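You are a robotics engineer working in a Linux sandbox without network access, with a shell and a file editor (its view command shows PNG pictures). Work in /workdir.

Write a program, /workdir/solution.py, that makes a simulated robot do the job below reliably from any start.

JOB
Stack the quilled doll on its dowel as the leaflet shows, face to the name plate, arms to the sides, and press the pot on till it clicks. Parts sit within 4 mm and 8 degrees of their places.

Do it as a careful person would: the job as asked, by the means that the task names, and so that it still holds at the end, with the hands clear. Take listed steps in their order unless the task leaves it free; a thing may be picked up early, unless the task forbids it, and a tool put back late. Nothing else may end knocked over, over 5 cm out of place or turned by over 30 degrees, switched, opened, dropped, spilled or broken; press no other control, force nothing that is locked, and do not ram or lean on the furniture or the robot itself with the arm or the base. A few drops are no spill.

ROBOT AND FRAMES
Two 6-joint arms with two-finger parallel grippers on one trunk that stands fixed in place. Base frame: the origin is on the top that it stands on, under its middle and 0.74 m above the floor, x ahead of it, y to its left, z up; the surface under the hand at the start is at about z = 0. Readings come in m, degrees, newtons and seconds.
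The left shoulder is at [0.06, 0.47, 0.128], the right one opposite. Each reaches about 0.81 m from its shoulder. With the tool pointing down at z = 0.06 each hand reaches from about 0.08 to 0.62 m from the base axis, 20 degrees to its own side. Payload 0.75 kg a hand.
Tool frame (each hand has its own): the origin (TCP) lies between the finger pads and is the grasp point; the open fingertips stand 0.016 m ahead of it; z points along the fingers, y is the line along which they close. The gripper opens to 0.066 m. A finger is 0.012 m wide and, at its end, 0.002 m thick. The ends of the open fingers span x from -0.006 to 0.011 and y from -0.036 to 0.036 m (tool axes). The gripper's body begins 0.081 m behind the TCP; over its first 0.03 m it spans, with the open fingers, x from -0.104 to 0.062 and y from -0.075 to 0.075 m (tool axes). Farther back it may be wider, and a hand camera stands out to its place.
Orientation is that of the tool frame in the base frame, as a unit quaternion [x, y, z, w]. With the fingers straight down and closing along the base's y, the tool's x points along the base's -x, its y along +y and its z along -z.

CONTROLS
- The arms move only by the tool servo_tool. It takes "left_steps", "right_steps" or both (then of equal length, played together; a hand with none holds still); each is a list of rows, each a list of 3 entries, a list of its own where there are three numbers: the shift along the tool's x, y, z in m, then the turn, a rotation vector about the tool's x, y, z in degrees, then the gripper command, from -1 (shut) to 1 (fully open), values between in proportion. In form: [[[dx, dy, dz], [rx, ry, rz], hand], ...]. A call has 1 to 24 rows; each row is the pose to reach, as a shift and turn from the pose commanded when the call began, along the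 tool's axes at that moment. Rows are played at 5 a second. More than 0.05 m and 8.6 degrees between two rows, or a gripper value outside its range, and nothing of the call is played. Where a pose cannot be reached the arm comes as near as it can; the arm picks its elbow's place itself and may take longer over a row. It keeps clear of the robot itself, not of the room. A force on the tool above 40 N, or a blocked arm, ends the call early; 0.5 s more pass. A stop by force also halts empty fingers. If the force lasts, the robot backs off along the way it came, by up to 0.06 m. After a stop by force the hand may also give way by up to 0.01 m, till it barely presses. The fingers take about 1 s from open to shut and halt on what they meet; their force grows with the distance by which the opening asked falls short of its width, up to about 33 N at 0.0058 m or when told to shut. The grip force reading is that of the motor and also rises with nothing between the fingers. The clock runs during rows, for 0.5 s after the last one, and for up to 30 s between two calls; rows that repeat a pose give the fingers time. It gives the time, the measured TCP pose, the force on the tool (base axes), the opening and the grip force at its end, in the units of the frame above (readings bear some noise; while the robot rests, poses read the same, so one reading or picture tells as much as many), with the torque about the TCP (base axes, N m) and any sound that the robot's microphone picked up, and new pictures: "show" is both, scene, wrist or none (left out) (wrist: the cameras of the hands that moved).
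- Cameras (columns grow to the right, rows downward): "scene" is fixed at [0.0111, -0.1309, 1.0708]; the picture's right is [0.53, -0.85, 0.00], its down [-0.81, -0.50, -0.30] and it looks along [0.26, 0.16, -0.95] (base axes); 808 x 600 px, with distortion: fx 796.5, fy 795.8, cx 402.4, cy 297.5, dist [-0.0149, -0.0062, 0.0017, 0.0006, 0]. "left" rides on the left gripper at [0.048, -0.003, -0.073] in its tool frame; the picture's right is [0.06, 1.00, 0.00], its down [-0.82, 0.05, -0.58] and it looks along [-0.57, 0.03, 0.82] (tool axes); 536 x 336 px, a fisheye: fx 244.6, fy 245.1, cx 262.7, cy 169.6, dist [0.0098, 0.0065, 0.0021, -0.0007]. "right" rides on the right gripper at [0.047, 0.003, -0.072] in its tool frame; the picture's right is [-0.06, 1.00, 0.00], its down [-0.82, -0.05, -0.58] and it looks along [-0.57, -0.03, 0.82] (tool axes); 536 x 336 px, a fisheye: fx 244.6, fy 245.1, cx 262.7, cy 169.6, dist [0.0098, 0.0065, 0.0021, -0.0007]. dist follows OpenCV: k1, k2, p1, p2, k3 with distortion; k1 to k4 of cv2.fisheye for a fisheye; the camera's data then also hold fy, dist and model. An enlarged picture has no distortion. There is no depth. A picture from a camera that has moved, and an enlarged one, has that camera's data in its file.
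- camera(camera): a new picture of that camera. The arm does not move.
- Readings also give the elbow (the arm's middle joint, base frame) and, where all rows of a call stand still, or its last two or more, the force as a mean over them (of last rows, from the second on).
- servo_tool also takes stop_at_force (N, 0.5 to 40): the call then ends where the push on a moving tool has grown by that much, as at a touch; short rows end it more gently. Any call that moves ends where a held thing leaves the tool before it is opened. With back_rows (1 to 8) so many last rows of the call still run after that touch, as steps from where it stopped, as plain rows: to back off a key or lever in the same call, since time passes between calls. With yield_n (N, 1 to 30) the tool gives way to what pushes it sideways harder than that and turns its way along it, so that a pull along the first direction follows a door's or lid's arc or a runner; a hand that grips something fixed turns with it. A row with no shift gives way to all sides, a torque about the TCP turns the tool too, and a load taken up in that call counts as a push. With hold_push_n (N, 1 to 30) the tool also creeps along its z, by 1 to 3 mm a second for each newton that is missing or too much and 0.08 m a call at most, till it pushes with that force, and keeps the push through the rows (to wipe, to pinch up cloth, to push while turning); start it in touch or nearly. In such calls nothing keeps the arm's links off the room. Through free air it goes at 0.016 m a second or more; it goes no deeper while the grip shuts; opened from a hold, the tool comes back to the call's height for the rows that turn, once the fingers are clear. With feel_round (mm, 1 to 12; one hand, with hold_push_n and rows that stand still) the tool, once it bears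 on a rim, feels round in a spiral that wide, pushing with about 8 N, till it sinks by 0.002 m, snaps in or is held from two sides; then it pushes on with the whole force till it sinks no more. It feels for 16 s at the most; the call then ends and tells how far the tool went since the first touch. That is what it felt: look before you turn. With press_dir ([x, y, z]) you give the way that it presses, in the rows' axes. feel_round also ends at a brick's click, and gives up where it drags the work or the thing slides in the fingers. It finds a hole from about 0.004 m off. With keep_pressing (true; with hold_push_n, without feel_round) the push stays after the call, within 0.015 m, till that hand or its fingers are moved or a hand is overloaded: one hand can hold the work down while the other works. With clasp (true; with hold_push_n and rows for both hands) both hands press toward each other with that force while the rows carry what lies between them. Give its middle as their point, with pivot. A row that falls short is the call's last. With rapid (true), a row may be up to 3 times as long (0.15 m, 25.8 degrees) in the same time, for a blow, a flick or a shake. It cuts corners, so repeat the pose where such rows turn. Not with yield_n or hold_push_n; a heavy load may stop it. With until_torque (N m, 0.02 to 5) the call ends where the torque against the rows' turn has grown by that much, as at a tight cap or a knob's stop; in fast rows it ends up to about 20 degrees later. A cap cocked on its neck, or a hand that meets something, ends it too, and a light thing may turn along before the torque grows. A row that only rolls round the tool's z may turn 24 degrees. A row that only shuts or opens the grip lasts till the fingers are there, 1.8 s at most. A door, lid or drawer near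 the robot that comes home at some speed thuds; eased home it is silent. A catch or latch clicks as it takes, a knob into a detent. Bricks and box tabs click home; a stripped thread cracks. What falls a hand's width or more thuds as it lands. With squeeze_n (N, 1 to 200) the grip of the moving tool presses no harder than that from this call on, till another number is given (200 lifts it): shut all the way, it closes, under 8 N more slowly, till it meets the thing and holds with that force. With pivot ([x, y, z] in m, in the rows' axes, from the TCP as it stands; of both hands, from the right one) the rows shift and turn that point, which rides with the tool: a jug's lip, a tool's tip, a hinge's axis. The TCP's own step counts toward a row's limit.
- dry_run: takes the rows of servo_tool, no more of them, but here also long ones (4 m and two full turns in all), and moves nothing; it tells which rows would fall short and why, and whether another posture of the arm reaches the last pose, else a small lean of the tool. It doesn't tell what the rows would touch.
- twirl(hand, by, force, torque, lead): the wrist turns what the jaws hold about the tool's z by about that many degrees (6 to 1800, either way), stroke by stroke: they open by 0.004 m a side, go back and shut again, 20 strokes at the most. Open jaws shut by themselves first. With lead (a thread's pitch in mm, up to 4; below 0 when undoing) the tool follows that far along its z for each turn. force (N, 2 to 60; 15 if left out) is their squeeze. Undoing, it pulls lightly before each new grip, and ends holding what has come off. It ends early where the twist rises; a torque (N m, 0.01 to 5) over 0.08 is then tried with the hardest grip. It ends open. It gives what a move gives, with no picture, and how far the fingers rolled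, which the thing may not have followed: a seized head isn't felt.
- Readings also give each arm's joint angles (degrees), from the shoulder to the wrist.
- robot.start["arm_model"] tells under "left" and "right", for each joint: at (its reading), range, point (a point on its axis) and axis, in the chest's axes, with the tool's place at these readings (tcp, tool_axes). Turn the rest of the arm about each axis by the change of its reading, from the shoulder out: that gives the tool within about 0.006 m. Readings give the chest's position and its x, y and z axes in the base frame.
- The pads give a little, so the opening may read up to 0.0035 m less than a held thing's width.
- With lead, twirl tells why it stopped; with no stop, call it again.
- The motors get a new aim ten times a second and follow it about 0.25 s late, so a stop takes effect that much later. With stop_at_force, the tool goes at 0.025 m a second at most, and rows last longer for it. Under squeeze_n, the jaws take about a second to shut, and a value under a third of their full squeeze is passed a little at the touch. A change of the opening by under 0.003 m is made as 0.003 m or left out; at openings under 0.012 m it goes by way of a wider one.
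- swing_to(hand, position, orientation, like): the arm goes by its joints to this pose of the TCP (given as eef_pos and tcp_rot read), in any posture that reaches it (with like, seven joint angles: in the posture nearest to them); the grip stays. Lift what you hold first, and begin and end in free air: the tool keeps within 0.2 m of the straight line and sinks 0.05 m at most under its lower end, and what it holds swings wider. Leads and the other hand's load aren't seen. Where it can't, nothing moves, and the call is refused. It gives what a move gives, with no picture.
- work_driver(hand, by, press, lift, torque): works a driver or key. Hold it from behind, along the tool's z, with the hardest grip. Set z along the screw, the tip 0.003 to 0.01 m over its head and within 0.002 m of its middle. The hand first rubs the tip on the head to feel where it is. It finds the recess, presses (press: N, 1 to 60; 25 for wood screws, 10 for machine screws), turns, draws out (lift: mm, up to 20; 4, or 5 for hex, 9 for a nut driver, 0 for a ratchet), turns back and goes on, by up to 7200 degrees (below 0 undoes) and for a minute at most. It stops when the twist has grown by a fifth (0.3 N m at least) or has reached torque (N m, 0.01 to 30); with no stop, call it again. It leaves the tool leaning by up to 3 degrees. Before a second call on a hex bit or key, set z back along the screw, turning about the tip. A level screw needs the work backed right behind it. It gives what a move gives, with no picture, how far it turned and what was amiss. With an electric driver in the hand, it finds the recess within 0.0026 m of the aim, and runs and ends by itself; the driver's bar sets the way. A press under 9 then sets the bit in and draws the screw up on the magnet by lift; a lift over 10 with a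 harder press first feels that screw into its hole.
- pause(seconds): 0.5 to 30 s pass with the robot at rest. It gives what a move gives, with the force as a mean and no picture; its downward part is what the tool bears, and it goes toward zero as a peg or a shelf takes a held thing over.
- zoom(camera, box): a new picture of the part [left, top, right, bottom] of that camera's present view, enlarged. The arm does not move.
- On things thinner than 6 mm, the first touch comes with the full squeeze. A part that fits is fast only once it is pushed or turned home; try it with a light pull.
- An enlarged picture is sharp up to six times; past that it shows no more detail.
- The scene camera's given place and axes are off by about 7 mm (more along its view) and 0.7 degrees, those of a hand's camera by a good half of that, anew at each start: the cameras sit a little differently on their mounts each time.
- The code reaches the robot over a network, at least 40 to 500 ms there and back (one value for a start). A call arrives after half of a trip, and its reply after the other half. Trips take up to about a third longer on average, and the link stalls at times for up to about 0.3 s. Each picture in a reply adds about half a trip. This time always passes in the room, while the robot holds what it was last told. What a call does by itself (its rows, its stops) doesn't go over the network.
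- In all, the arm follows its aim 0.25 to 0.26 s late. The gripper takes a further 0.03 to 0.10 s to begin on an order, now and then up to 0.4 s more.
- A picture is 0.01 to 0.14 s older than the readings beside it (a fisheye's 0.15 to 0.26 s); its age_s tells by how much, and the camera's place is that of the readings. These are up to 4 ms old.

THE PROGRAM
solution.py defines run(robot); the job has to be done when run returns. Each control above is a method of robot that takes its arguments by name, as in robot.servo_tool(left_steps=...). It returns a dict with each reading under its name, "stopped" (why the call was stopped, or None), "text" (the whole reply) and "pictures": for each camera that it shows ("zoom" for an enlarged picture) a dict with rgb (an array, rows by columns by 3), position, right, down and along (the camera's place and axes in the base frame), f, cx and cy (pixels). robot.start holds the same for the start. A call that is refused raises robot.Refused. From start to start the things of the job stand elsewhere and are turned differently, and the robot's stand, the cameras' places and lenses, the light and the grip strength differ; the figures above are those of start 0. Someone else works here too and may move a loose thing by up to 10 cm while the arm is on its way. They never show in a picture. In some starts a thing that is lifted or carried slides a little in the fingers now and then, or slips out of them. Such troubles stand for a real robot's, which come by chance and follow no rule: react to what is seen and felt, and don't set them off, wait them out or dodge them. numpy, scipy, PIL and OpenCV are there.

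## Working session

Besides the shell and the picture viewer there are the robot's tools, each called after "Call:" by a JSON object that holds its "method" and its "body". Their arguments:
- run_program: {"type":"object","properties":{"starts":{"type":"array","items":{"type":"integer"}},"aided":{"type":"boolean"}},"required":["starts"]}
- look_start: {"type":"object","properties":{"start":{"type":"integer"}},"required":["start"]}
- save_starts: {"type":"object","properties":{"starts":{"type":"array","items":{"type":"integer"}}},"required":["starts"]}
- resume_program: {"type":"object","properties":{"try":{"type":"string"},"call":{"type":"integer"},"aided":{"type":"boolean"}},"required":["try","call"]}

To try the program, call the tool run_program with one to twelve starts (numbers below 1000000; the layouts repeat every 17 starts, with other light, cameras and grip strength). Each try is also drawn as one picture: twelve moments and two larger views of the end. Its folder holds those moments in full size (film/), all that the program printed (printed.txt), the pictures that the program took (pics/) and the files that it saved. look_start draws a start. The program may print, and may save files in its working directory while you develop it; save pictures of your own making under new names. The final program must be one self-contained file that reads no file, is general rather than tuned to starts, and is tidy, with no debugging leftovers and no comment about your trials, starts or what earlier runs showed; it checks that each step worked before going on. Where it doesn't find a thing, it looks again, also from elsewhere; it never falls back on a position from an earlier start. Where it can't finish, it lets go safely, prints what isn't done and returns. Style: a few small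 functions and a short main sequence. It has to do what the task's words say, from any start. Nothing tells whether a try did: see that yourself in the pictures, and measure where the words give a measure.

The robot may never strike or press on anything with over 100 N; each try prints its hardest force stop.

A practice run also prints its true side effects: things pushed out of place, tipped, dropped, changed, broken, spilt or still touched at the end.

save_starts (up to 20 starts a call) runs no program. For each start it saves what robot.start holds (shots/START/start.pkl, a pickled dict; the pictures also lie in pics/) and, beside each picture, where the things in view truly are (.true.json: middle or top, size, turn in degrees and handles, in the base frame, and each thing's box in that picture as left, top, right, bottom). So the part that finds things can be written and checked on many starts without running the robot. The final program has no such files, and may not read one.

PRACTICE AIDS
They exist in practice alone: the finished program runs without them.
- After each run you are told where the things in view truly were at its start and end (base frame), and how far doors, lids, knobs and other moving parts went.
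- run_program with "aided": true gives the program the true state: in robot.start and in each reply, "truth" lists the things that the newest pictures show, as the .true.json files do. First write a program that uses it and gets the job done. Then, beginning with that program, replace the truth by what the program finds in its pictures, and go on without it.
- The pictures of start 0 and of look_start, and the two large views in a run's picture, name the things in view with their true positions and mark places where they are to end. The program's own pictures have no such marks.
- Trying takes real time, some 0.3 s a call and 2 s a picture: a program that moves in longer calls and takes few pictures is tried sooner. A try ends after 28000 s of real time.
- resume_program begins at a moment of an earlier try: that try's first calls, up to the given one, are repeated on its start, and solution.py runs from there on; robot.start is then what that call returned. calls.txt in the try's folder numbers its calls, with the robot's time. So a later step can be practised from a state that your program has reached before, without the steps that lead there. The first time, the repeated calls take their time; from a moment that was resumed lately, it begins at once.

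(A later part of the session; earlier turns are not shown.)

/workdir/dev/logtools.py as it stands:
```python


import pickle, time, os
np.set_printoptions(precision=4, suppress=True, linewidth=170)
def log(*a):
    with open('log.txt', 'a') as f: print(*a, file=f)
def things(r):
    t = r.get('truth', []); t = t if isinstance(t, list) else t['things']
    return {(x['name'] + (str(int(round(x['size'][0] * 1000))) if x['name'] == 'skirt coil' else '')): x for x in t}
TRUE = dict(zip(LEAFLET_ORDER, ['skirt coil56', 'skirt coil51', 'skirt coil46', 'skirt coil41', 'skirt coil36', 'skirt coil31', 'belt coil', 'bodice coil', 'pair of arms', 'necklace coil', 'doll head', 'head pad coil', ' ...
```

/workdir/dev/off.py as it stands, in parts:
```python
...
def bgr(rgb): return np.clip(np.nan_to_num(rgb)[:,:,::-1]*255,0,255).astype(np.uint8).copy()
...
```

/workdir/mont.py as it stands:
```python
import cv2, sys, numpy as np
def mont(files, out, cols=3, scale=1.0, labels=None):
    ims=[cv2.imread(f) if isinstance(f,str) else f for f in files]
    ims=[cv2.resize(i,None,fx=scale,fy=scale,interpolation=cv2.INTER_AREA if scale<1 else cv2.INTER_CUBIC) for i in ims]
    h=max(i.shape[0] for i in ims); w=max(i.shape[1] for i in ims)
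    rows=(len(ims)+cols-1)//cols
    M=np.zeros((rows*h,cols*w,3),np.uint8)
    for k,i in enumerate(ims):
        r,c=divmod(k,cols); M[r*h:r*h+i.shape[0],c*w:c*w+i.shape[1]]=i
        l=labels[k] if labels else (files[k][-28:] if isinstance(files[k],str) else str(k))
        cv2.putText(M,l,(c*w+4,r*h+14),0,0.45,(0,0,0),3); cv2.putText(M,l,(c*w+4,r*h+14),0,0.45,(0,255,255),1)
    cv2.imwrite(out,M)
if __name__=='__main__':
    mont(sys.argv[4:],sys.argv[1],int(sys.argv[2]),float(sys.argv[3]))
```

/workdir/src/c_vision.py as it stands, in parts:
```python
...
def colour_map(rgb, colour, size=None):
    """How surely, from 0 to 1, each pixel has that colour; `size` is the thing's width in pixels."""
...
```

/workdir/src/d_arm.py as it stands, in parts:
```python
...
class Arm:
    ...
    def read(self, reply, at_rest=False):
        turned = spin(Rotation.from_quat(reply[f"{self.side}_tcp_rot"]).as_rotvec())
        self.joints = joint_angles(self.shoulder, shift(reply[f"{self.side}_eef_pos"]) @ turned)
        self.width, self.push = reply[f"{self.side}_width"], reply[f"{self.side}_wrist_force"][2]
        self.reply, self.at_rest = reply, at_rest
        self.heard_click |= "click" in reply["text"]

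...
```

Call:
{"method": "run_program", "body": {"starts": [13,1,5,9], "aided": true}}

```text
start 13: the program ran to its end; ended at 1635 s after 901 calls; force stops 0; side effects: none; picture: runs/016_start13/film.png
truly, at the start (base frame, m): doll stand middle [0.264, -0.066, 0.09], turned -82.0 degrees; skirt coil middle [0.192, 0.282, 0.005], turned -4.0 degrees; skirt coil middle [0.225, 0.062, 0.013], turned -90.0 degrees; skirt coil middle [0.324, 0.261, 0.005], turned 151.0 degrees; skirt coil middle [0.077, 0.1, 0.005], turned -131.0 degrees; skirt coil middle [0.285, 0.175, 0.013], turned 71.0 degrees; skirt coil middle [0.226, 0.179, 0.013], turned 35.0 degrees; belt coil middle [0.256, -0.182, 0.013], turned -150.0 degrees; bodice coil middle [0.282, -0.419, 0.01], turned -161.0 degrees; pair of arms middle [0.389, -0.257, 0.026], turned -176.0 degrees; necklace coil middle [0.192, -0.428, 0.005], turned -31.0 degrees; doll head middle [0.352, -0.313, 0.021], turned -169.0 degrees; head pad coil middle [0.335, -0.199, 0.013], turned 166.0 degrees; water pot middle [0.29, -0.26, 0.024], turned -90.0 degrees; board of skirt coils middle [0.29, 0.11, 0.004], turned -90.0 degrees; doll leaflet middle [0.537, 0.037, 0.133], turned -89.0 degrees
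truly, at the end (base frame, m): doll stand middle [0.264, -0.065, 0.09], turned -82.0 degrees; skirt coil middle [0.264, -0.064, 0.029], turned -108.0 degrees; skirt coil middle [0.264, -0.064, 0.039], turned 106.0 degrees; skirt coil middle [0.264, -0.064, 0.049], turned -119.0 degrees; skirt coil middle [0.264, -0.064, 0.059], turned 6.0 degrees; skirt coil middle [0.264, -0.064, 0.069], turned 14.0 degrees; skirt coil middle [0.263, -0.064, 0.078], turned 167.0 degrees; belt coil middle [0.264, -0.064, 0.088], turned 46.0 degrees; bodice coil middle [0.264, -0.065, 0.103], turned 117.0 degrees; pair of arms middle [0.264, -0.065, 0.131], turned 97.0 degrees; necklace coil middle [0.264, -0.064, 0.128], turned -118.0 degrees; doll head middle [0.268, -0.064, 0.145], turned -82.0 degrees; head pad coil middle [0.264, -0.065, 0.163], turned -54.0 degrees; water pot middle [0.29, -0.26, 0.024], turned -90.0 degrees; board of skirt coils middle [0.291, 0.109, 0.004], turned -90.0 degrees; board of doll parts middle [0.29, -0.26, 0.004], turned -90.0 degrees
Setback: the head pad is not in view.
Setback: the head pad cannot be found.
EXC

start 1: the program ran to its end; ended at 1336 s after 833 calls; force stops 0; side effects: none; picture: runs/016_start1/film.png
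truly, at the start (base frame, m): doll stand middle [0.2, -0.075, 0.09], turned -90.0 degrees; skirt coil middle [0.152, 0.266, 0.005], turned -127.0 degrees; skirt coil middle [0.162, 0.085, 0.013], turned 61.0 degrees; skirt coil middle [0.322, 0.075, 0.013], turned -143.0 degrees; skirt coil middle [0.234, 0.253, 0.005], turned 154.0 degrees; skirt coil middle [0.073, 0.088, 0.005], turned -97.0 degrees; skirt coil middle [0.152, 0.171, 0.013], turned -156.0 degrees; belt coil middle [0.161, -0.153, 0.005], turned 159.0 degrees; bodice coil middle [0.316, -0.124, 0.01], turned -180.0 degrees; pair of arms middle [0.419, -0.338, 0.018], turned 69.0 degrees; necklace coil middle [0.221, -0.317, 0.013], turned -153.0 degrees; doll head middle [0.254, -0.451, 0.013], turned -24.0 degrees; head pad coil middle [0.325, 0.0, 0.005], turned -61.0 degrees; water pot middle [0.259, -0.279, 0.024], turned -89.0 degrees; doll leaflet middle [0.505, 0.057, 0.133], turned -83.0 degrees; board of skirt coils middle [0.24, 0.11, 0.004], turned -90.0 degrees
truly, at the end (base frame, m): doll stand middle [0.2, -0.076, 0.09], turned -90.0 degrees; skirt coil middle [0.199, -0.076, 0.029], turned 43.0 degrees; skirt coil middle [0.2, -0.076, 0.039], turned -38.0 degrees; skirt coil middle [0.2, -0.076, 0.049], turned -116.0 degrees; skirt coil middle [0.2, -0.076, 0.059], turned -139.0 degrees; skirt coil middle [0.2, -0.076, 0.069], turned -38.0 degrees; skirt coil middle [0.2, -0.076, 0.079], turned 59.0 degrees; belt coil middle [0.2, -0.076, 0.089], turned 149.0 degrees; bodice coil middle [0.2, -0.076, 0.104], turned -169.0 degrees; pair of arms middle [0.419, -0.338, 0.018], turned 69.0 degrees; necklace coil middle [0.221, -0.317, 0.013], turned -153.0 degrees; doll head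 middle [0.254, -0.451, 0.013], turned -24.0 degrees; head pad coil middle [0.325, 0.0, 0.005], turned -61.0 degrees; water pot middle [0.259, -0.279, 0.024], turned -89.0 degrees; board of skirt coils middle [0.24, 0.11, 0.004], turned -90.0 degrees; board of doll parts middle [0.259, -0.279, 0.004], turned -89.0 degrees
Setback: no hand can get at the pair of arms.
Setback: no hand can get at the pair of arms.
Setback: no hand can get at the pair of arms.
Setback: no hand can get at the pair of arms.
Setback: no hand can get at the pair of arms.
Setback: no hand can get at the pair of arms.
Setback: no hand can get at the pair of arms.
Setback: no hand can get at the pair of arms.
Setback: no hand can get at the pair of arms.
EXC

start 5: the program ran to its end; ended at 1243 s after 605 calls; force stops 0; side effects: none; picture: runs/016_start5/film.png
truly, at the start (base frame, m): doll stand middle [0.287, -0.027, 0.09], turned -102.0 degrees; skirt coil middle [0.423, 0.205, 0.013], turned 59.0 degrees; skirt coil middle [0.169, 0.124, 0.005], turned -161.0 degrees; skirt coil middle [0.421, 0.299, 0.005], turned -12.0 degrees; skirt coil middle [0.285, 0.176, 0.013], turned 76.0 degrees; skirt coil middle [0.39, 0.009, 0.005], turned -143.0 degrees; skirt coil middle [0.319, 0.31, 0.005], turned -79.0 degrees; belt coil middle [0.295, -0.146, 0.013], turned 38.0 degrees; bodice coil middle [0.282, -0.257, 0.018], turned 134.0 degrees; pair of arms middle [0.421, -0.263, 0.026], turned 93.0 degrees; necklace coil middle [0.481, -0.178, 0.005], turned 132.0 degrees; doll head middle [0.385, 0.079, 0.021], turned 33.0 degrees; head pad coil middle [0.343, -0.122, 0.013], turned 146.0 degrees; water pot middle [0.34, -0.21, 0.024], turned -90.0 degrees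; board of doll parts middle [0.34, -0.21, 0.004], turned -90.0 degrees; board of skirt coils middle [0.34, 0.16, 0.004], turned -90.0 degrees
truly, at the end (base frame, m): doll stand middle [0.289, -0.027, 0.09], turned -102.0 degrees; skirt coil middle [0.289, -0.027, 0.029], turned 142.0 degrees; skirt coil middle [0.169, 0.124, 0.005], turned -161.0 degrees; skirt coil middle [0.421, 0.299, 0.005], turned -12.0 degrees; skirt coil middle [0.285, 0.176, 0.013], turned 76.0 degrees; skirt coil middle [0.39, 0.009, 0.005], turned -143.0 degrees; skirt coil middle [0.319, 0.31, 0.005], turned -79.0 degrees; belt coil middle [0.295, -0.146, 0.013], turned 38.0 degrees; bodice coil middle [0.282, -0.257, 0.018], turned 134.0 degrees; pair of arms middle [0.421, -0.263, 0.026], turned 93.0 degrees; necklace coil middle [0.481, -0.178, 0.005], turned 132.0 degrees; doll head middle [0.385, 0.079, 0.021], turned 33.0 degrees; head pad coil middle [0.343, -0.122, 0.013], turned 146.0 degrees; water pot middle [0.34, -0.21, 0.024], turned -90.0 degrees; board of doll parts middle [0.34, -0.21, 0.004], turned -90.0 degrees; board of skirt coils middle [0.34, 0.16, 0.004], turned -90.0 degrees
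Setback: no hand can get at the yellow skirt coil.
Setback: no hand can get at the yellow skirt coil.
Setback: no hand can get at the yellow skirt coil.
Setback: no hand can get at the yellow skirt coil.
Setback: no hand can get at the yellow skirt coil.
Setback: no hand can get at the yellow skirt coil.
Setback: no hand can get at the yellow skirt coil.
Setback: no hand can get at the yellow skirt coil.
Setback: no hand can get at the yellow skirt coil.
EXC

start 9: the program ran to its end; ended at 1927 s after 901 calls; force stops 0; side effects: none; picture: runs/016_start9/film.png
truly, at the start (base frame, m): doll stand middle [0.191, -0.005, 0.09], turned -89.0 degrees; skirt coil middle [0.27, 0.319, 0.005], turned 169.0 degrees; skirt coil middle [0.142, 0.108, 0.013], turned 122.0 degrees; skirt coil middle [0.339, 0.008, 0.005], turned -87.0 degrees; skirt coil middle [0.009, 0.144, 0.005], turned 129.0 degrees; skirt coil middle [0.188, 0.337, 0.005], turned -151.0 degrees; skirt coil middle [0.284, 0.188, 0.013], turned 17.0 degrees; belt coil middle [0.086, -0.121, 0.005], turned 160.0 degrees; bodice coil middle [0.29, -0.059, 0.01], turned 116.0 degrees; pair of arms middle [0.307, -0.193, 0.026], turned 71.0 degrees; necklace coil middle [0.239, -0.143, 0.013], turned 157.0 degrees; doll head middle [0.489, -0.132, 0.013], turned -63.0 degrees; head pad coil middle [0.213, -0.304, 0.013], turned -101.0 degrees; water pot middle [0.24, -0.21, 0.024], turned -90.0 degrees; doll leaflet middle [0.485, 0.122, 0.133], turned -90.0 degrees; board of skirt coils middle [0.24, 0.16, 0.004], turned -90.0 degrees
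truly, at the end (base frame, m): doll stand middle [0.191, -0.008, 0.09], turned -89.0 degrees; skirt coil middle [0.191, -0.008, 0.029], turned -54.0 degrees; skirt coil middle [0.191, -0.008, 0.039], turned 25.0 degrees; skirt coil middle [0.339, 0.008, 0.005], turned -87.0 degrees; skirt coil middle [0.009, 0.144, 0.005], turned 129.0 degrees; skirt coil middle [0.188, 0.337, 0.005], turned -151.0 degrees; skirt coil middle [0.284, 0.188, 0.013], turned 17.0 degrees; belt coil middle [0.086, -0.121, 0.005], turned 160.0 degrees; bodice coil middle [0.29, -0.059, 0.01], turned 116.0 degrees; pair of arms middle [0.307, -0.193, 0.026], turned 71.0 degrees; necklace coil middle [0.239, -0.143, 0.013], turned 157.0 degrees; doll head middle [0.489, -0.132, 0.013], turned -63.0 degrees; head pad coil middle [0.213, -0.304, 0.013], turned -101.0 degrees; water pot middle [0.24, -0.21, 0.024], turned -90.0 degrees; board of doll parts middle [0.24, -0.21, 0.004], turned -90.0 degrees; board of skirt coils middle [0.24, 0.16, 0.004], turned -90.0 degrees
Setback: no hand can get at the red skirt coil.
Setback: no hand can get at the red skirt coil.
Setback: no hand can get at the red skirt coil.
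Setback: no hand can get at the red skirt coil.
Setback: no hand can get at the red skirt coil.
Setback: no hand can get at the yellow skirt coil.
Setback: no hand can get at the teal skirt coil.
Setback: no hand can get at the teal skirt coil.
Setback: no hand can get at the teal skirt coil.
Setback: no hand can get at the teal skirt coil.
Setback: no hand can get at the teal skirt coil.
Setback: no hand can get at the teal skirt coil.
Setback: no hand can get at the teal skirt coil.
Setback: no hand can get at the teal skirt coil.
EXC
```

```bash
cd /workdir; cat > lg.sh <<'E'
#!/bin/sh
# lg.sh run pattern
grep -E "$2" /workdir/runs/$1/log.txt | cut -c1-${3:-165}
E
chmod +x lg.sh; ./lg.sh 016_start13 'PLAN|SEATED|!!|TEXT|##|real' ; ./lg.sh 016_start5 'map' 900 | head -1;  ./lg.sh 016_start5 'examine|!!' | head -18; ./lg.sh 016_start9 'map' 900 | head -1;  ./lg.sh 016_start9 'examine|!!' | head -22
```

```text
95 !! locate the head is not in view [0.5]
97 !! locate the head is not in view [0.62]
98 !! locate the head is not in view [0.52]
110 !! locate the pair of arms is not in view [0.6]
112 !! locate the pair of arms is not in view [0.61]
149 PLAN red skirt coil pick 0.67 left tilt 42 heading 70 [-74.  16. 125.  18.  75.  21.]
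188 ## MOVED skirt coil56 [0.264, -0.065, 0.032] [0.264, -0.065, 0.029] 0
  SEATED red skirt coil ([0.4, 0.6, 0.1], 0.5) t=434
197 PLAN yellow skirt coil pick 1.19 left tilt 49 heading 40 [-84.  44.  77.  33.  92.  45.]
235 ## MOVED skirt coil51 [0.264, -0.066, 0.055] [0.264, -0.066, 0.039] 0
  SEATED yellow skirt coil ([0.6, 0.6, 0.5], 0.4) t=550
244 PLAN teal skirt coil pick 0.64 left tilt 42 heading -130 [-14.  21. 116. -45.  68. -41.]
!! MISSED TIP
  SEATED teal skirt coil ([-0.6, -3.3, 3.0], 0.3) t=719
310 PLAN orange skirt coil pick 1.25 left tilt 42 heading -170 [-64.  23. 114. -50.  64. -47.]
!! MISSED TIP
369 ## MOVED skirt coil41 [0.264, -0.065, 0.099] [0.264, -0.065, 0.059] 0
  SEATED orange skirt coil ([1.6, 1.5, 0.7], 0.2) t=875
377 PLAN purple skirt coil pick 0.40 left tilt 42 heading 30 [-73.  21. 114.  41.  65.  48.]
409 ## MOVED skirt coil36 [0.264, -0.065, 0.096] [0.264, -0.066, 0.069] 0
!! NOT SEATED purple skirt coil ([1.2, -3.6, 3.4], 0.1) t=975
421 PLAN purple skirt coil pick 0.13 right tilt 49 heading -60 [ 40.  22. 104.  61.  66.  59.]
458 ## MOVED skirt coil36 [0.264, -0.065, 0.081] [0.264, -0.065, 0.069] 0
  SEATED purple skirt coil ([0.6, 1.3, 1.1], 0.4) t=1122
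466 PLAN pink skirt coil pick 0.76 left tilt 42 heading -150 [-35.  19. 118. -46.  68. -42.]
502 ## MOVED skirt coil31 [0.264, -0.064, 0.102] [0.263, -0.065, 0.079] 0
  SEATED pink skirt coil ([0.1, -3.3, 3.1], 0.4) t=1258
511 PLAN belt pick 0.17 right tilt 28 heading 160 [ 39.  19. 110.  32.  69.  42.]
542 ## MOVED belt coil [0.264, -0.065, 0.099] [0.264, -0.065, 0.089] 0
  SEATED belt ([1.0, 1.3, 1.4], 0.3) t=1386
549 PLAN bodice pick 0.01 right tilt 28 heading -150 [ 15.  11. 125.  -1.  73. -14.]
  SEATED bodice ([0.9, -2.5, 2.6], 1.4) t=1516
588 PLAN pair of arms pick 0.46 right tilt 28 heading -80 [27. 36. 81. 12. 92.  8.]
  SEATED pair of arms ([-1.7, 0.4, 1.8], 1.7) t=1646
626 PLAN necklace pick 0.85 right tilt 35 heading -160 [ 16.   5. 139.   4.  72.  -6.]
  SEATED necklace ([-0.9, 1.5, 3.2], 0.2) t=1774
664 PLAN head pick 0.02 right tilt 14 heading -180 [ 35.  12. 116.  -9.  60. -60.]
!! NOT SEATED head ([-3.5, -3.4, 5.6], 3.7) t=1905
705 PLAN head pick 0.08 left tilt 42 heading 170 [-82.  37.  58.  38.  80.  93.]
!! MISSED TIP
  SEATED head ([1.5, -2.4, 3.7], 1.1) t=2184
768 PLAN head pad pick 0.22 right tilt 0 heading -130 [ 42.  17. 108.   5.  57. -10.]
!! NOT SEATED head pad ([-3.1, -1.3, 3.8], 0.8) t=2287
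805 PLAN head pad pick 0.04 right tilt 0 heading -180 [  62.   18.   75.    5.   88. -130.]
808 !! locate the head pad is not in view [0.84]
!! NOT SEATED head pad ([-2.6, -2.4, 4.3], 0.7) t=2314
873 !! locate the head pad is not in view [0.51]
875 !! locate the head pad is not in view [0.25]
876 !! locate the head pad is not in view [-0.0]
877    TEXT ["right hand out of reach, approached as far as the arm can: row 12 (row 12: the arm would meet the robot's body; short by 0.011 m and 0.0 degrees)"]
888 !! locate the head pad is not in view [0.72]
889 !! examine the head pad cannot be found 
!! NOT SEATED head pad ([-2.8, -2.3, 4.6], 0.6) t=2521
899 PLAN head pad pick 0.13 left tilt 35 heading 150 [-79.  28.  66.  27.  68. 114.]
real time 2554 cpu 108
84 map leaflet (498.5 133.8 0.0) t0.0 y-2.0 stand (289.0 -24.0 0.0) t0.0 y168.0 {'red': [[425, 202]], 'yellow': [[172, 122]], 'teal': [[419, 295]], 'orange': [[286, 173], [341, -213]], 'purple': [[389, 7]], 'pink': [[319, 305]], 'green': [[295, -147]], 'blue': [[421, -264], [281, -259]], 'gold': [[476, -180], [178, 107], [166, 137]], 'hair': [[97, -600], [383, 76], [38, 352]], 'white': [[344, -123], [-64, -454], [-55, -520]], 'clay': [[343, -211]]}
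87   examine (339.9 -210.0 20.4) t0.5 y0.0 share 0.50 fit [1.39] [ 340 -210   24] t0 y-180
90   examine (343.3 -122.6 12.9) t3.5 y-0.1 share 0.78 fit [1.66] [ 343 -122   13] t0 y56
94 !! locate the head is not in view [0.43]
96 !! locate the head is not in view [-0.21]
97 !! locate the head is not in view [0.39]
101   examine (387.0 73.6 18.8) t1.8 y-58.3 share 0.57 fit [1.43] [385  79  21] t0 y-57
106   examine (480.5 -180.1 4.3) t0.2 y0.0 share 0.77 fit [1.66] [ 481 -178    5] t0 y42
110   examine (420.4 -263.7 14.1) t1.6 y1.5 share 0.61 fit [1.5] [ 421 -263   26] t0 y3
113 !! locate the bodice is not in view [1.47, 1.48]
115   examine (281.1 -257.7 22.7) t1.1 y0.0 share 0.76 fit [1.64, 1.19] [ 282 -257   18] t0 y44
119   examine (295.4 -145.8 12.8) t0.4 y0.0 share 0.76 fit [1.65] [ 295 -146   13] t0 y-52
124   examine (320.3 307.7 5.9) t0.6 y-0.0 share 0.72 fit [1.61] [319 310   5] t0 y-169
128   examine (390.6 8.0 3.7) t0.2 y0.0 share 0.74 fit [1.63] [390   9   5] t0 y127
133   examine (286.2 174.0 12.4) t0.9 y0.0 share 0.72 fit [1.61] [285 176  13] t0 y-14
137   examine (422.7 297.0 5.8) t0.3 y0.0 share 0.77 fit [1.66] [421 299   5] t0 y-102
141   examine (169.8 123.6 2.9) t0.7 y0.0 share 0.70 fit [1.59] [169 124   5] t0 y109
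145   examine (423.9 202.6 13.1) t0.3 y-0.0 share 0.69 fit [1.58] [423 205  13] t0 y-31
198 !! plan_grip no hand can get at the yellow skirt coil 
84 map leaflet (380.0 130.2 0.0) t0.0 y2.0 stand (187.0 4.5 0.0) t0.0 y-177.0 {'red': [[262, 322]], 'yellow': [[137, 112]], 'teal': [[335, 14]], 'orange': [[8, 145], [241, -207]], 'purple': [[181, 337]], 'pink': [[278, 193]], 'green': [[88, -117]], 'blue': [[287, -51], [307, -184]], 'gold': [[238, -135], [121, 119], [157, 109]], 'hair': [[466, -600], [-55, -411], [505, -577]], 'white': [[214, -297], [-64, 455], [-80, 541]], 'clay': [[239, -202]]}
87   examine (240.5 -203.3 19.5) t0.7 y0.0 share 0.52 fit [1.42] [ 240 -210   24] t0 y-180
90   examine (213.9 -296.9 12.4) t0.7 y0.0 share 0.73 fit [1.63] [ 213 -304   13] t0 y169
94 !! locate the head is not in view [0.63]
99 !! locate the head is not in view [0.72]
101 !! locate the head is not in view [0.49]
105 !! locate the head is not in view [0.6]
106 !! examine the head cannot be found 
110   examine (238.3 -136.8 10.3) t0.5 y0.0 share 0.77 fit [1.59] [ 239 -143   13] t0 y67
115 !! locate the pair of arms is not in view [1.06]
117 !! locate the pair of arms is not in view [1.07]
118   examine (308.0 -188.9 10.7) t1.3 y-18.4 share 0.62 fit [1.48] [ 307 -193   26] t0 y-19
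122   examine (288.8 -52.0 13.0) t0.5 y0.0 share 0.81 fit [1.7, 0.76] [290 -59  10] t0 y26
125   examine (85.4 -116.6 5.0) t2.4 y-0.0 share 0.88 fit [1.77] [  86 -121    5] t0 y70
129   examine (277.5 193.6 10.9) t0.6 y-0.0 share 0.85 fit [1.75] [284 188  13] t0 y-73
132   examine (180.4 342.7 3.2) t0.5 y-0.0 share 0.77 fit [1.66] [188 337   5] t0 y119
136   examine (6.6 146.2 3.9) t0.1 y-0.0 share 0.83 fit [1.72] [  9 144   5] t0 y39
140   examine (336.7 15.8 1.8) t0.8 y0.0 share 0.79 fit [1.67] [339   8   5] t0 y-177
144   examine (136.8 111.7 12.3) t0.3 y-0.0 share 0.81 fit [1.71] [142 108  13] t0 y32
148   examine (261.4 324.9 3.1) t0.3 y-0.0 share 0.78 fit [1.67] [270 319   5] t0 y79
153 !! plan_grip no hand can get at the red skirt coil 
158 !! locate the red skirt coil is not in view [0.01]
!! NOT SEATED red skirt coil ([72.9, 325.1, -25.9], 0.0) t=345
```

```bash
cd /workdir && grep -B22 -A22 "MISSED" runs/016_start13/log.txt | cut -c1-130 | head -120
```

```text
  SEATED yellow skirt coil ([0.6, 0.6, 0.5], 0.4) t=550
244 PLAN teal skirt coil pick 0.64 left tilt 42 heading -130 [-14.  21. 116. -45.  68. -41.]
248   approach (321.1 264.0 5.3) t0.6 y-0.0 share 0.90 fit [1.8] [324 261   5] t0 y61
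250      line z27.7 err [ 0.2 -0.7  2.1] F [1.5, -0.7, 3.4] 0.0577
251      line z15.7 err [0.9 0.2 0.4] F [1.4, -1.9, 4.4] 0.0577
253      line z55.7 err [ 2.4  0.5 -1.9] F [-1.6, -0.4, -5.5] 0.045
255   measure_hold (324.1 264.0 44.4) t1.2 y0.4 share 0.90 fit [1.8] [327 260  44] t1 y61
      hold [-1.6  0.1 13.3] axis [42.6 -0. ] w 0.045 14.7
260   measure_hold (329.2 -72.7 216.5) t0.2 y107.3 share 0.91 fit [1.81] [333 -76 216] t0 y168
      hold [-1.8  0.1 13.3] axis [42.5  0. ] w 0.045 15.1
261   stand (260.4 -61.9 0.0) t0.0 y-172.4 tilt 0.1 share 0.82 [264 -66  90] t0 y-172
262      line z209.0 err [ 1.8  0.1 -6.7] F [3.1, -16.1, 2.3] 0.045
263      line z209.0 err [-0.1  0.7 -0.8] F [3.9, -15.5, 2.3] 0.045
265   measure_hold (260.8 -59.9 197.6) t0.4 y107.3 share 0.92 fit [1.82] [264 -64 197] t0 y168
      hold [-1.8  0.2 13.3] axis [42.5 -0. ] w 0.045 14.5
266      line z202.0 err [-1.4 -0.6  0.6] F [1.8, -13.3, 2.2] 0.045
267      line z198.0 err [-0.6 -0.  -0.3] F [1.4, -14.1, 3.1] 0.045
268      line z194.8 err [ 0.6 -0.6  2.4] F [1.6, -11.1, 3.0] 0.045
269      line z191.9 err [-0.1 -0.4  0.4] F [1.0, -6.6, 2.5] 0.045
270      line z189.0 err [-1.2  0.   3.8] F [-2.8, 12.3, -3.9] 0.045
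272   measure_hold (260.4 -60.7 182.2) t0.2 y106.3 share 0.88 fit [1.78] [264 -64 182] t0 y167
      hold [-1.8  0.2 13.3] axis [42.7 -0.1] w 0.045 15.0
!! MISSED TIP
273      line z206.2 err [ 1.3  2.  -1.9] F [-0.7, 6.4, -4.5] 0.045
274      line z219.6 err [1.5 0.  2. ] F [-0.2, 5.5, -4.3] 0.045
275      line z232.9 err [-0.3 -0.2 -0.4] F [-0.6, 5.9, -4.7] 0.045
280   measure_hold (333.9 -68.0 207.0) t1.1 y107.0 share 0.92 fit [1.82] [338 -71 207] t1 y168
      hold [-1.8  0.1 13.3] axis [42.4  0. ] w 0.045 15.3
281   stand (260.4 -62.1 0.0) t0.0 y-172.5 tilt 0.1 share 0.78 [264 -66  90] t0 y-172
282      line z209.0 err [ -1.1  -2.9 -10.5] F [3.1, -14.8, 1.7] 0.045
283      line z209.0 err [ 0.7 -0.7 -0. ] F [1.3, -14.1, 1.2] 0.045
285   measure_hold (262.2 -61.3 198.3) t0.1 y106.8 share 0.91 fit [1.81] [266 -65 198] t0 y167
      hold [-1.8  0.2 13.3] axis [42.7 -0.1] w 0.045 14.5
286      line z202.0 err [ 0.8  1.  -2. ] F [3.1, -14.3, 2.1] 0.045
287      line z198.0 err [ 0.2 -0.1  0.9] F [3.0, -9.4, 3.0] 0.045
288      line z195.6 err [-0.5 -0.6  1.1] F [1.5, -7.3, 2.5] 0.045
289      line z192.3 err [-1.4 -0.7 -1.5] F [1.9, -12.5, 1.7] 0.045
290      line z189.0 err [-1.5 -0.5 -0.1] F [1.7, -14.3, 2.2] 0.045
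292   measure_hold (260.2 -61.6 178.1) t0.4 y106.1 share 0.84 fit [1.74] [264 -65 178] t0 y167
      hold [-1.8  0.2 13.3] axis [42.7 -0.1] w 0.045 14.8
293      line z170.6 err [0.4 0.4 3. ] F [0.2, -3.9, 1.7] 0.045
294      line z152.3 err [ 0.4 -0.2  4.9] F [1.6, -1.7, 4.3] 0.045
295      line z134.0 err [0.  0.  1.4] F [-0.1, -3.5, 4.6] 0.045
296      line z115.8 err [ 0.1 -0.1 -2.1] F [0.9, -3.1, 3.0] 0.045
297      line z97.5 err [-0.1 -0.2  0.8] F [0.9, -0.5, 3.5] 0.045
--
  SEATED teal skirt coil ([-0.6, -3.3, 3.0], 0.3) t=719
310 PLAN orange skirt coil pick 1.25 left tilt 42 heading -170 [-64.  23. 114. -50.  64. -47.]
314   approach (73.9 104.3 4.2) t0.3 y0.0 share 0.92 fit [1.81] [ 77 100   5] t0 y139
316      line z26.7 err [ 0.6 -0.1  1.5] F [1.3, -1.9, 3.9] 0.0527
317      line z14.7 err [ 0.1 -0.3 -0.3] F [2.0, -1.8, 4.0] 0.0527
319      line z54.2 err [ 1.8 -1.5 -2.1] F [-0.4, 0.0, -6.2] 0.0397
321   measure_hold (75.5 102.1 44.1) t1.2 y-0.4 share 0.91 fit [1.8] [79 98 45] t1 y139
      hold [-2.1  0.1 12.1] axis [42.5 -0.2] w 0.0397 13.7
326   measure_hold (328.8 -86.6 200.3) t0.1 y148.2 share 0.90 fit [1.8] [332 -90 200] t1 y-72
      hold [-2.3  0.1 12.1] axis [42.4 -0.2] w 0.0397 13.9
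327   stand (260.6 -61.7 0.0) t0.0 y-172.5 tilt 0.1 share 0.80 [264 -66  90] t0 y-172
328      line z208.5 err [-0.9 -1.1 -6.2] F [3.0, -15.2, 2.2] 0.0397
329      line z208.5 err [-0.9 -0.1  2.6] F [-2.2, 1.3, -5.0] 0.0397
331   measure_hold (260.7 -60.6 202.4) t1.0 y147.8 share 0.90 fit [1.8] [264 -64 202] t1 y-72
      hold [-2.3  0.1 12.1] axis [42.5 -0.1] w 0.0397 13.7
332      line z201.5 err [-0.5 -1.5 -4.2] F [1.7, -15.6, 2.3] 0.0397
333      line z197.5 err [0.2 0.1 0.6] F [1.6, -16.1, 2.5] 0.0397
334      line z194.8 err [ 0.3  0.8 -0.6] F [3.2, -15.9, 2.4] 0.0397
335      line z191.7 err [-0.1 -0.3  0.7] F [1.5, -9.6, 1.8] 0.0397
336      line z188.5 err [-1.  -0.1  3.5] F [1.3, -2.9, 1.7] 0.0397
338   measure_hold (260.5 -60.5 181.6) t0.7 y147.6 share 0.88 fit [1.78] [264 -64 182] t1 y-73
      hold [-2.3  0.1 12.1] axis [42.6 -0.1] w 0.0397 13.7
!! MISSED TIP
339      line z205.2 err [-1.1  0.4  3.6] F [-2.4, 10.8, -4.1] 0.0397
340      line z218.5 err [ 2.2  1.4 -0.3] F [-1.9, 7.0, -5.5] 0.0397
341      line z231.9 err [1.8 0.6 2.7] F [-0.2, 9.2, -5.0] 0.0397
346   measure_hold (327.5 -87.5 199.8) t1.1 y146.5 share 0.90 fit [1.8] [331 -91 199] t1 y-74
      hold [-2.3  0.1 12.1] axis [42.4 -0.2] w 0.0397 13.2
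347   stand (260.5 -61.8 0.0) t0.0 y-172.5 tilt 0.1 share 0.78 [264 -65  90] t0 y-172
348      line z208.5 err [-2.3 -4.4 -6.9] F [2.8, -15.6, 2.7] 0.0397
349      line z208.5 err [-1.1 -0.2  1.6] F [2.9, -15.8, 2.0] 0.0397
351   measure_hold (260.4 -59.8 199.7) t0.3 y146.3 share 0.89 fit [1.79] [264 -63 199] t1 y-75
      hold [-2.2  0.1 12.1] axis [42.6 -0.2] w 0.0397 13.7
352      line z201.5 err [-0.7 -0.8  0.1] F [1.3, -9.5, 2.4] 0.0397
353      line z197.5 err [ 1.1 -0.2  1.5] F [-0.1, -9.1, 3.0] 0.0397
354      line z197.5 err [1.8 0.9 0.5] F [2.3, -5.9, 3.1] 0.0397
355      line z197.5 err [-1.4  0.  -1.4] F [1.1, -4.1, 2.6] 0.0397
356      line z197.5 err [-2.1  0.1  1. ] F [-2.4, 10.3, -4.5] 0.0397
357      line z197.5 err [1.4 0.1 2.7] F [-3.0, 13.8, -3.0] 0.0397
358      line z197.5 err [ 1.7  0.6 -0.3] F [1.2, -5.8, 3.1] 0.0397
359      line z197.5 err [-0.8  0.3 -0. ] F [-1.4, 12.3, -2.9] 0.0397
360      line z194.4 err [-0.6 -0.8  0.7] F [0.2, -9.9, 2.0] 0.0397
361      line z191.5 err [-1.2 -0.6  0.5] F [1.1, -9.8, 2.0] 0.0397
362      line z188.5 err [-0.9 -0.7  0.8] F [1.0, -8.4, 3.1] 0.0397
364   measure_hold (260.9 -61.4 178.9) t0.1 y144.7 share 0.88 fit [1.78] [264 -65 179] t0 y-77
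--
712      line z176.2 err [ 0.5  0.5 -2. ] F [2.6, -11.6, 3.0] 0.0409
713      line z156.2 err [ 0.3  0.  -2.7] F [1.7, -11.9, 2.2] 0.0409
714      line z156.2 err [0.5 0.5 0.7] F [-1.5, 13.3, -3.5] 0.0409
716      line z177.3 err [-0.1 -0.2 -5.1] F [-0.4, 10.0, -6.1] 0.0267
717      line z193.2 err [-0.3 -0.2  4. ] F [-1.2, 11.8, -5.9] 0.0267
718      line z209.0 err [-0.4 -0.1  3.8] F [-2.4, 17.9, -5.5] 0.0267
720   measure_hold (259.6 -60.5 198.4) t0.9 y-172.0 share 0.66 fit [1.54] [267 -64 197] t0 y-172
      hold [-7.3  0.1 13.5] axis [41.8 -0.1] w 0.0267 14.8
724   measure_hold (307.4 -65.6 207.4) t0.9 y-174.6 share 0.66 fit [1.56] [315 -69 206] t1 y-174
      hold [-7.3  0.1 13.5] axis [41.7 -0.1] w 0.0267 14.8
725   stand (260.4 -61.0 0.0) t0.0 y-172.2 tilt 0.2 share 0.80 [264 -65  90] t0 y-172
726      line z220.9 err [-1.2 -0.8 -8. ] F [3.6, -22.1, 4.0] 0.0267
727      line z220.9 err [-0.   0.1  1.4] F [2.6, -21.5, 4.7] 0.0267
729   measure_hold (261.2 -59.2 207.6) t0.2 y-172.6 share 0.63 fit [1.53] [269 -63 206] t0 y-173
      hold [-7.3  0.1 13.4] axis [41.8 -0.2] w 0.0267 14.5
730      line z213.9 err [ 0.5 -0.5  0.2] F [3.7, -21.0, 4.5] 0.0267
731      line z209.9 err [ 0.5  0.7 -0.5] F [4.3, -22.1, 3.8] 0.0267
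732      line z206.5 err [-0.1  0.1  1.1] F [3.9, -20.9, 3.5] 0.0267
733      line z203.7 err [-0.8 -0.4  1.5] F [3.7, -21.6, 4.5] 0.0267
734      line z200.9 err [-0.7 -0.4  3.7] F [1.0, -12.6, 2.0] 0.0267
736   measure_hold (260.4 -60.0 190.2) t0.5 y-172.8 share 0.65 fit [1.55] [268 -64 189] t0 y-173
      hold [-7.3  0.1 13.5] axis [41.8 -0.1] w 0.0267 14.0
!! MISSED TIP
737      line z218.0 err [0. 1. 1.] F [-2.9, 17.3, -5.0] 0.0267
738      line z231.3 err [-0.   0.6 -0.6] F [-3.3, 19.2, -6.4] 0.0267
739      line z244.7 err [-0.  -0.7  0.9] F [-3.2, 20.2, -7.7] 0.0267
744   measure_hold (304.4 -59.8 209.9) t0.1 y-172.4 share 0.66 fit [1.56] [312 -63 208] t1 y-172
      hold [-7.3  0.1 13.5] axis [41.8 -0.2] w 0.0267 14.1
```

```bash
cd /workdir && python - <<'E' 2>&1 | grep -v Warn
exec(open('/workdir/dev/off.py').read())
ims=[]
for f in sorted(glob.glob('runs/016*/o_0084_plan.jpg'))[1:]:
    plan=np.float32(cv2.imread(f)[:,:,::-1]/255)
    h=colour_map(plan,'hair',28/1.5); w=colour_map(plan,'white',23/1.5); g=colour_map(plan,'gold')
    im=plan.copy(); im[h>.5]=(1,0,0); im[w>.5]=(0,0,1); im[g>.5]=(0,1,0); ims.append(bgr(im))
mont(ims,'v/a.png',3,0.9)
E
./lg.sh 016_start13 'is_seated|  stand' | head -40
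```

```text
148   stand (262.8 -65.6 0.0) t0.0 y-171.6 tilt 0.3 share 0.62 [264 -66  90] t0 y-172
168   stand (260.3 -62.2 0.0) t0.0 y-172.3 tilt 0.1 share 0.83 [264 -66  90] t0 y-172
196   stand (260.9 -62.1 0.0) t0.0 y-172.4 tilt 0.3 share 0.79 [264 -65  90] t0 y-172
197   is_seated (261.3 -61.5 29.1) t0.5 y-172.4 share 0.72 fit [1.62] [264 -65  29] t0 y161
216   stand (259.3 -62.2 0.0) t0.0 y-172.5 tilt 0.0 share 0.87 [264 -65  90] t0 y-172
243   stand (260.3 -63.2 0.0) t0.0 y-172.2 tilt 0.3 share 0.76 [264 -66  90] t0 y-172
244   is_seated (260.9 -62.6 39.5) t0.4 y-172.2 share 0.74 fit [1.64] [264 -66  39] t0 y16
261   stand (260.4 -61.9 0.0) t0.0 y-172.4 tilt 0.1 share 0.82 [264 -66  90] t0 y-172
281   stand (260.4 -62.1 0.0) t0.0 y-172.5 tilt 0.1 share 0.78 [264 -66  90] t0 y-172
309   stand (264.1 -61.9 0.0) t0.0 y-171.6 tilt 0.7 share 0.63 [264 -66  90] t0 y-172
310   is_seated (263.5 -65.2 52.0) t0.3 y-171.6 share 0.72 fit [1.62] [264 -65  49] t0 y151
327   stand (260.6 -61.7 0.0) t0.0 y-172.5 tilt 0.1 share 0.80 [264 -66  90] t0 y-172
347   stand (260.5 -61.8 0.0) t0.0 y-172.5 tilt 0.1 share 0.78 [264 -65  90] t0 y-172
376   stand (258.9 -63.0 0.0) t0.0 y-172.5 tilt 0.2 share 0.76 [264 -65  90] t0 y-172
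377   is_seated (260.4 -61.5 59.7) t0.2 y-172.5 share 0.75 fit [1.65] [264 -65  59] t0 y-74
392   stand (260.7 -62.0 0.0) t0.0 y-172.5 tilt 0.1 share 0.78 [264 -65  90] t0 y-172
417   stand (262.8 -62.3 0.0) t0.0 y-171.5 tilt 0.7 share 0.73 [264 -65  90] t0 y-172
418   is_seated (264.0 -65.9 72.4) t0.1 y-171.5 share 0.73 fit [1.61] [264 -66  69] t0 y-70
442   stand (263.0 -65.4 0.0) t0.0 y-171.0 tilt 0.1 share 0.65 [264 -65  90] t0 y-172
465   stand (260.6 -62.9 0.0) t0.0 y-172.0 tilt 0.4 share 0.76 [264 -65  90] t0 y-172
466   is_seated (261.2 -61.6 70.1) t0.4 y-172.0 share 0.75 fit [1.64] [264 -65  69] t0 y-76
483   stand (260.4 -61.2 0.0) t0.0 y-172.3 tilt 0.1 share 0.82 [264 -65  90] t0 y-172
510   stand (262.7 -61.7 0.0) t0.0 y-171.3 tilt 0.7 share 0.73 [264 -65  90] t0 y-172
511   is_seated (262.8 -65.0 82.1) t0.4 y-171.3 share 0.65 fit [1.55] [263 -65  79] t0 y77
527   stand (264.4 -65.7 0.0) t0.0 y-171.3 tilt 0.5 share 0.83 [264 -65  90] t0 y-172
548   stand (262.7 -66.7 0.0) t0.0 y-170.9 tilt 0.6 share 0.82 [264 -65  90] t0 y-172
549   is_seated (263.7 -65.4 90.4) t0.3 y-170.9 share 0.66 fit [1.55] [264 -65  89] t0 y-44
566   stand (262.4 -64.1 0.0) t0.0 y-171.3 tilt 0.4 share 0.77 [264 -65  90] t0 y-172
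587   stand (262.7 -62.1 0.0) t0.0 y-171.4 tilt 0.5 share 0.76 [264 -65  90] t0 y-172
588   is_seated (263.6 -64.6 111.6) t1.4 y-171.4 share 0.68 fit [1.58] [264 -65 104] t0 y29
606   stand (262.4 -64.0 0.0) t0.0 y-171.4 tilt 0.5 share 0.78 [264 -65  90] t0 y-172
625   stand (263.9 -65.0 0.0) t0.0 y-171.4 tilt 0.6 share 0.72 [264 -65  90] t0 y-172
626   is_seated (262.2 -64.6 120.3) t1.7 y-172.2 share 0.54 fit [1.2] [264 -65 131] t0 y8
643   stand (262.7 -63.8 0.0) t0.0 y-170.0 tilt 0.1 share 0.77 [264 -65  90] t0 y-172
663   stand (263.2 -65.8 0.0) t0.0 y-171.3 tilt 0.5 share 0.72 [264 -65  90] t0 y-172
664   is_seated (262.4 -64.2 130.7) t0.2 y-171.3 share 0.63 fit [1.14] [264 -65 128] t0 y147
682   stand (263.9 -66.0 0.0) t0.0 y-171.3 tilt 0.4 share 0.82 [264 -65  90] t0 y-172
699   stand (265.9 -62.7 0.0) t0.0 y-174.5 tilt 0.4 share 0.56 [264 -65  90] t0 y-172
700   is_seated (262.3 -66.1 150.6) t1.3 y-170.9 share 0.53 fit [1.33] [268 -65 145] t0 y-172
725   stand (260.4 -61.0 0.0) t0.0 y-172.2 tilt 0.2 share 0.80 [264 -65  90] t0 y-172
```

View /workdir/v/a.png

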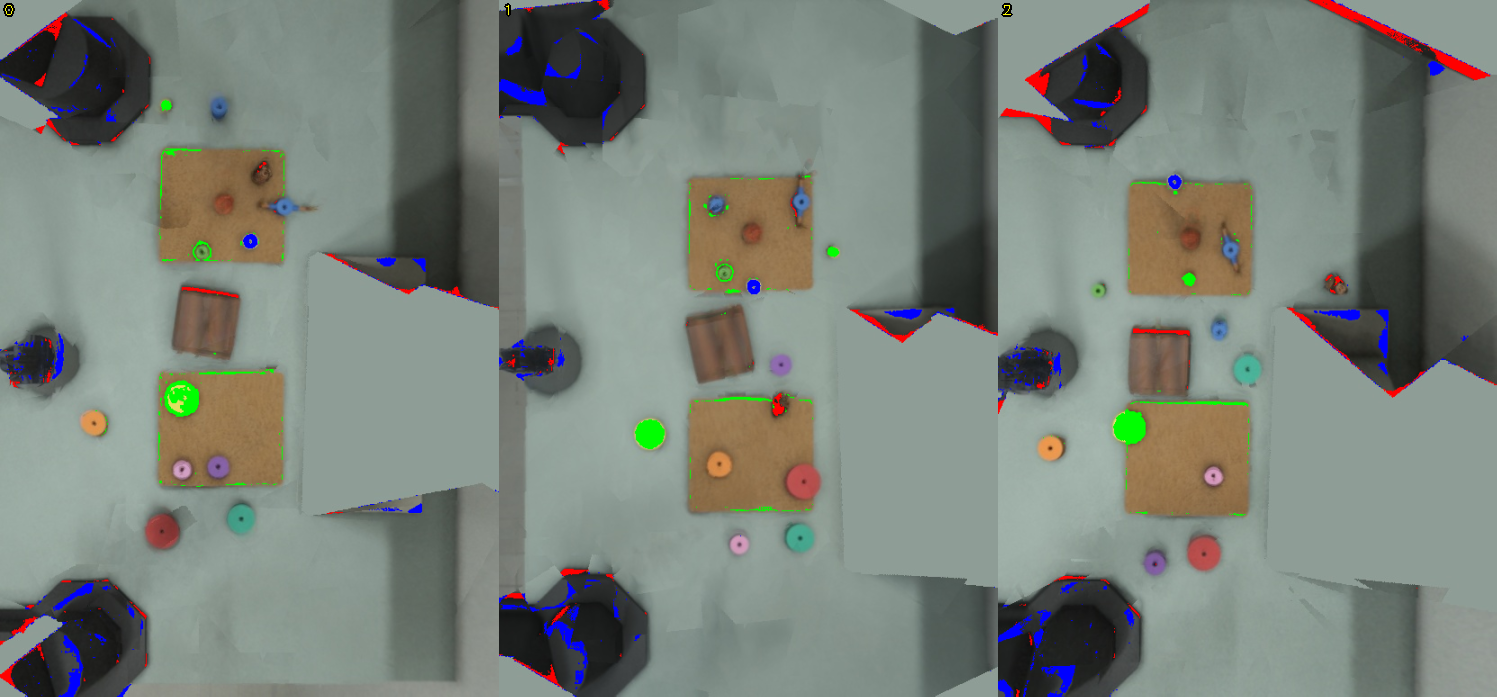

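```bash
cd /workdir && python mont.py v/a.png 3 0.9 runs/016_start13/o_0{148,309,527,566,643,699}_stand.jpg
```

```text
(no output)
```

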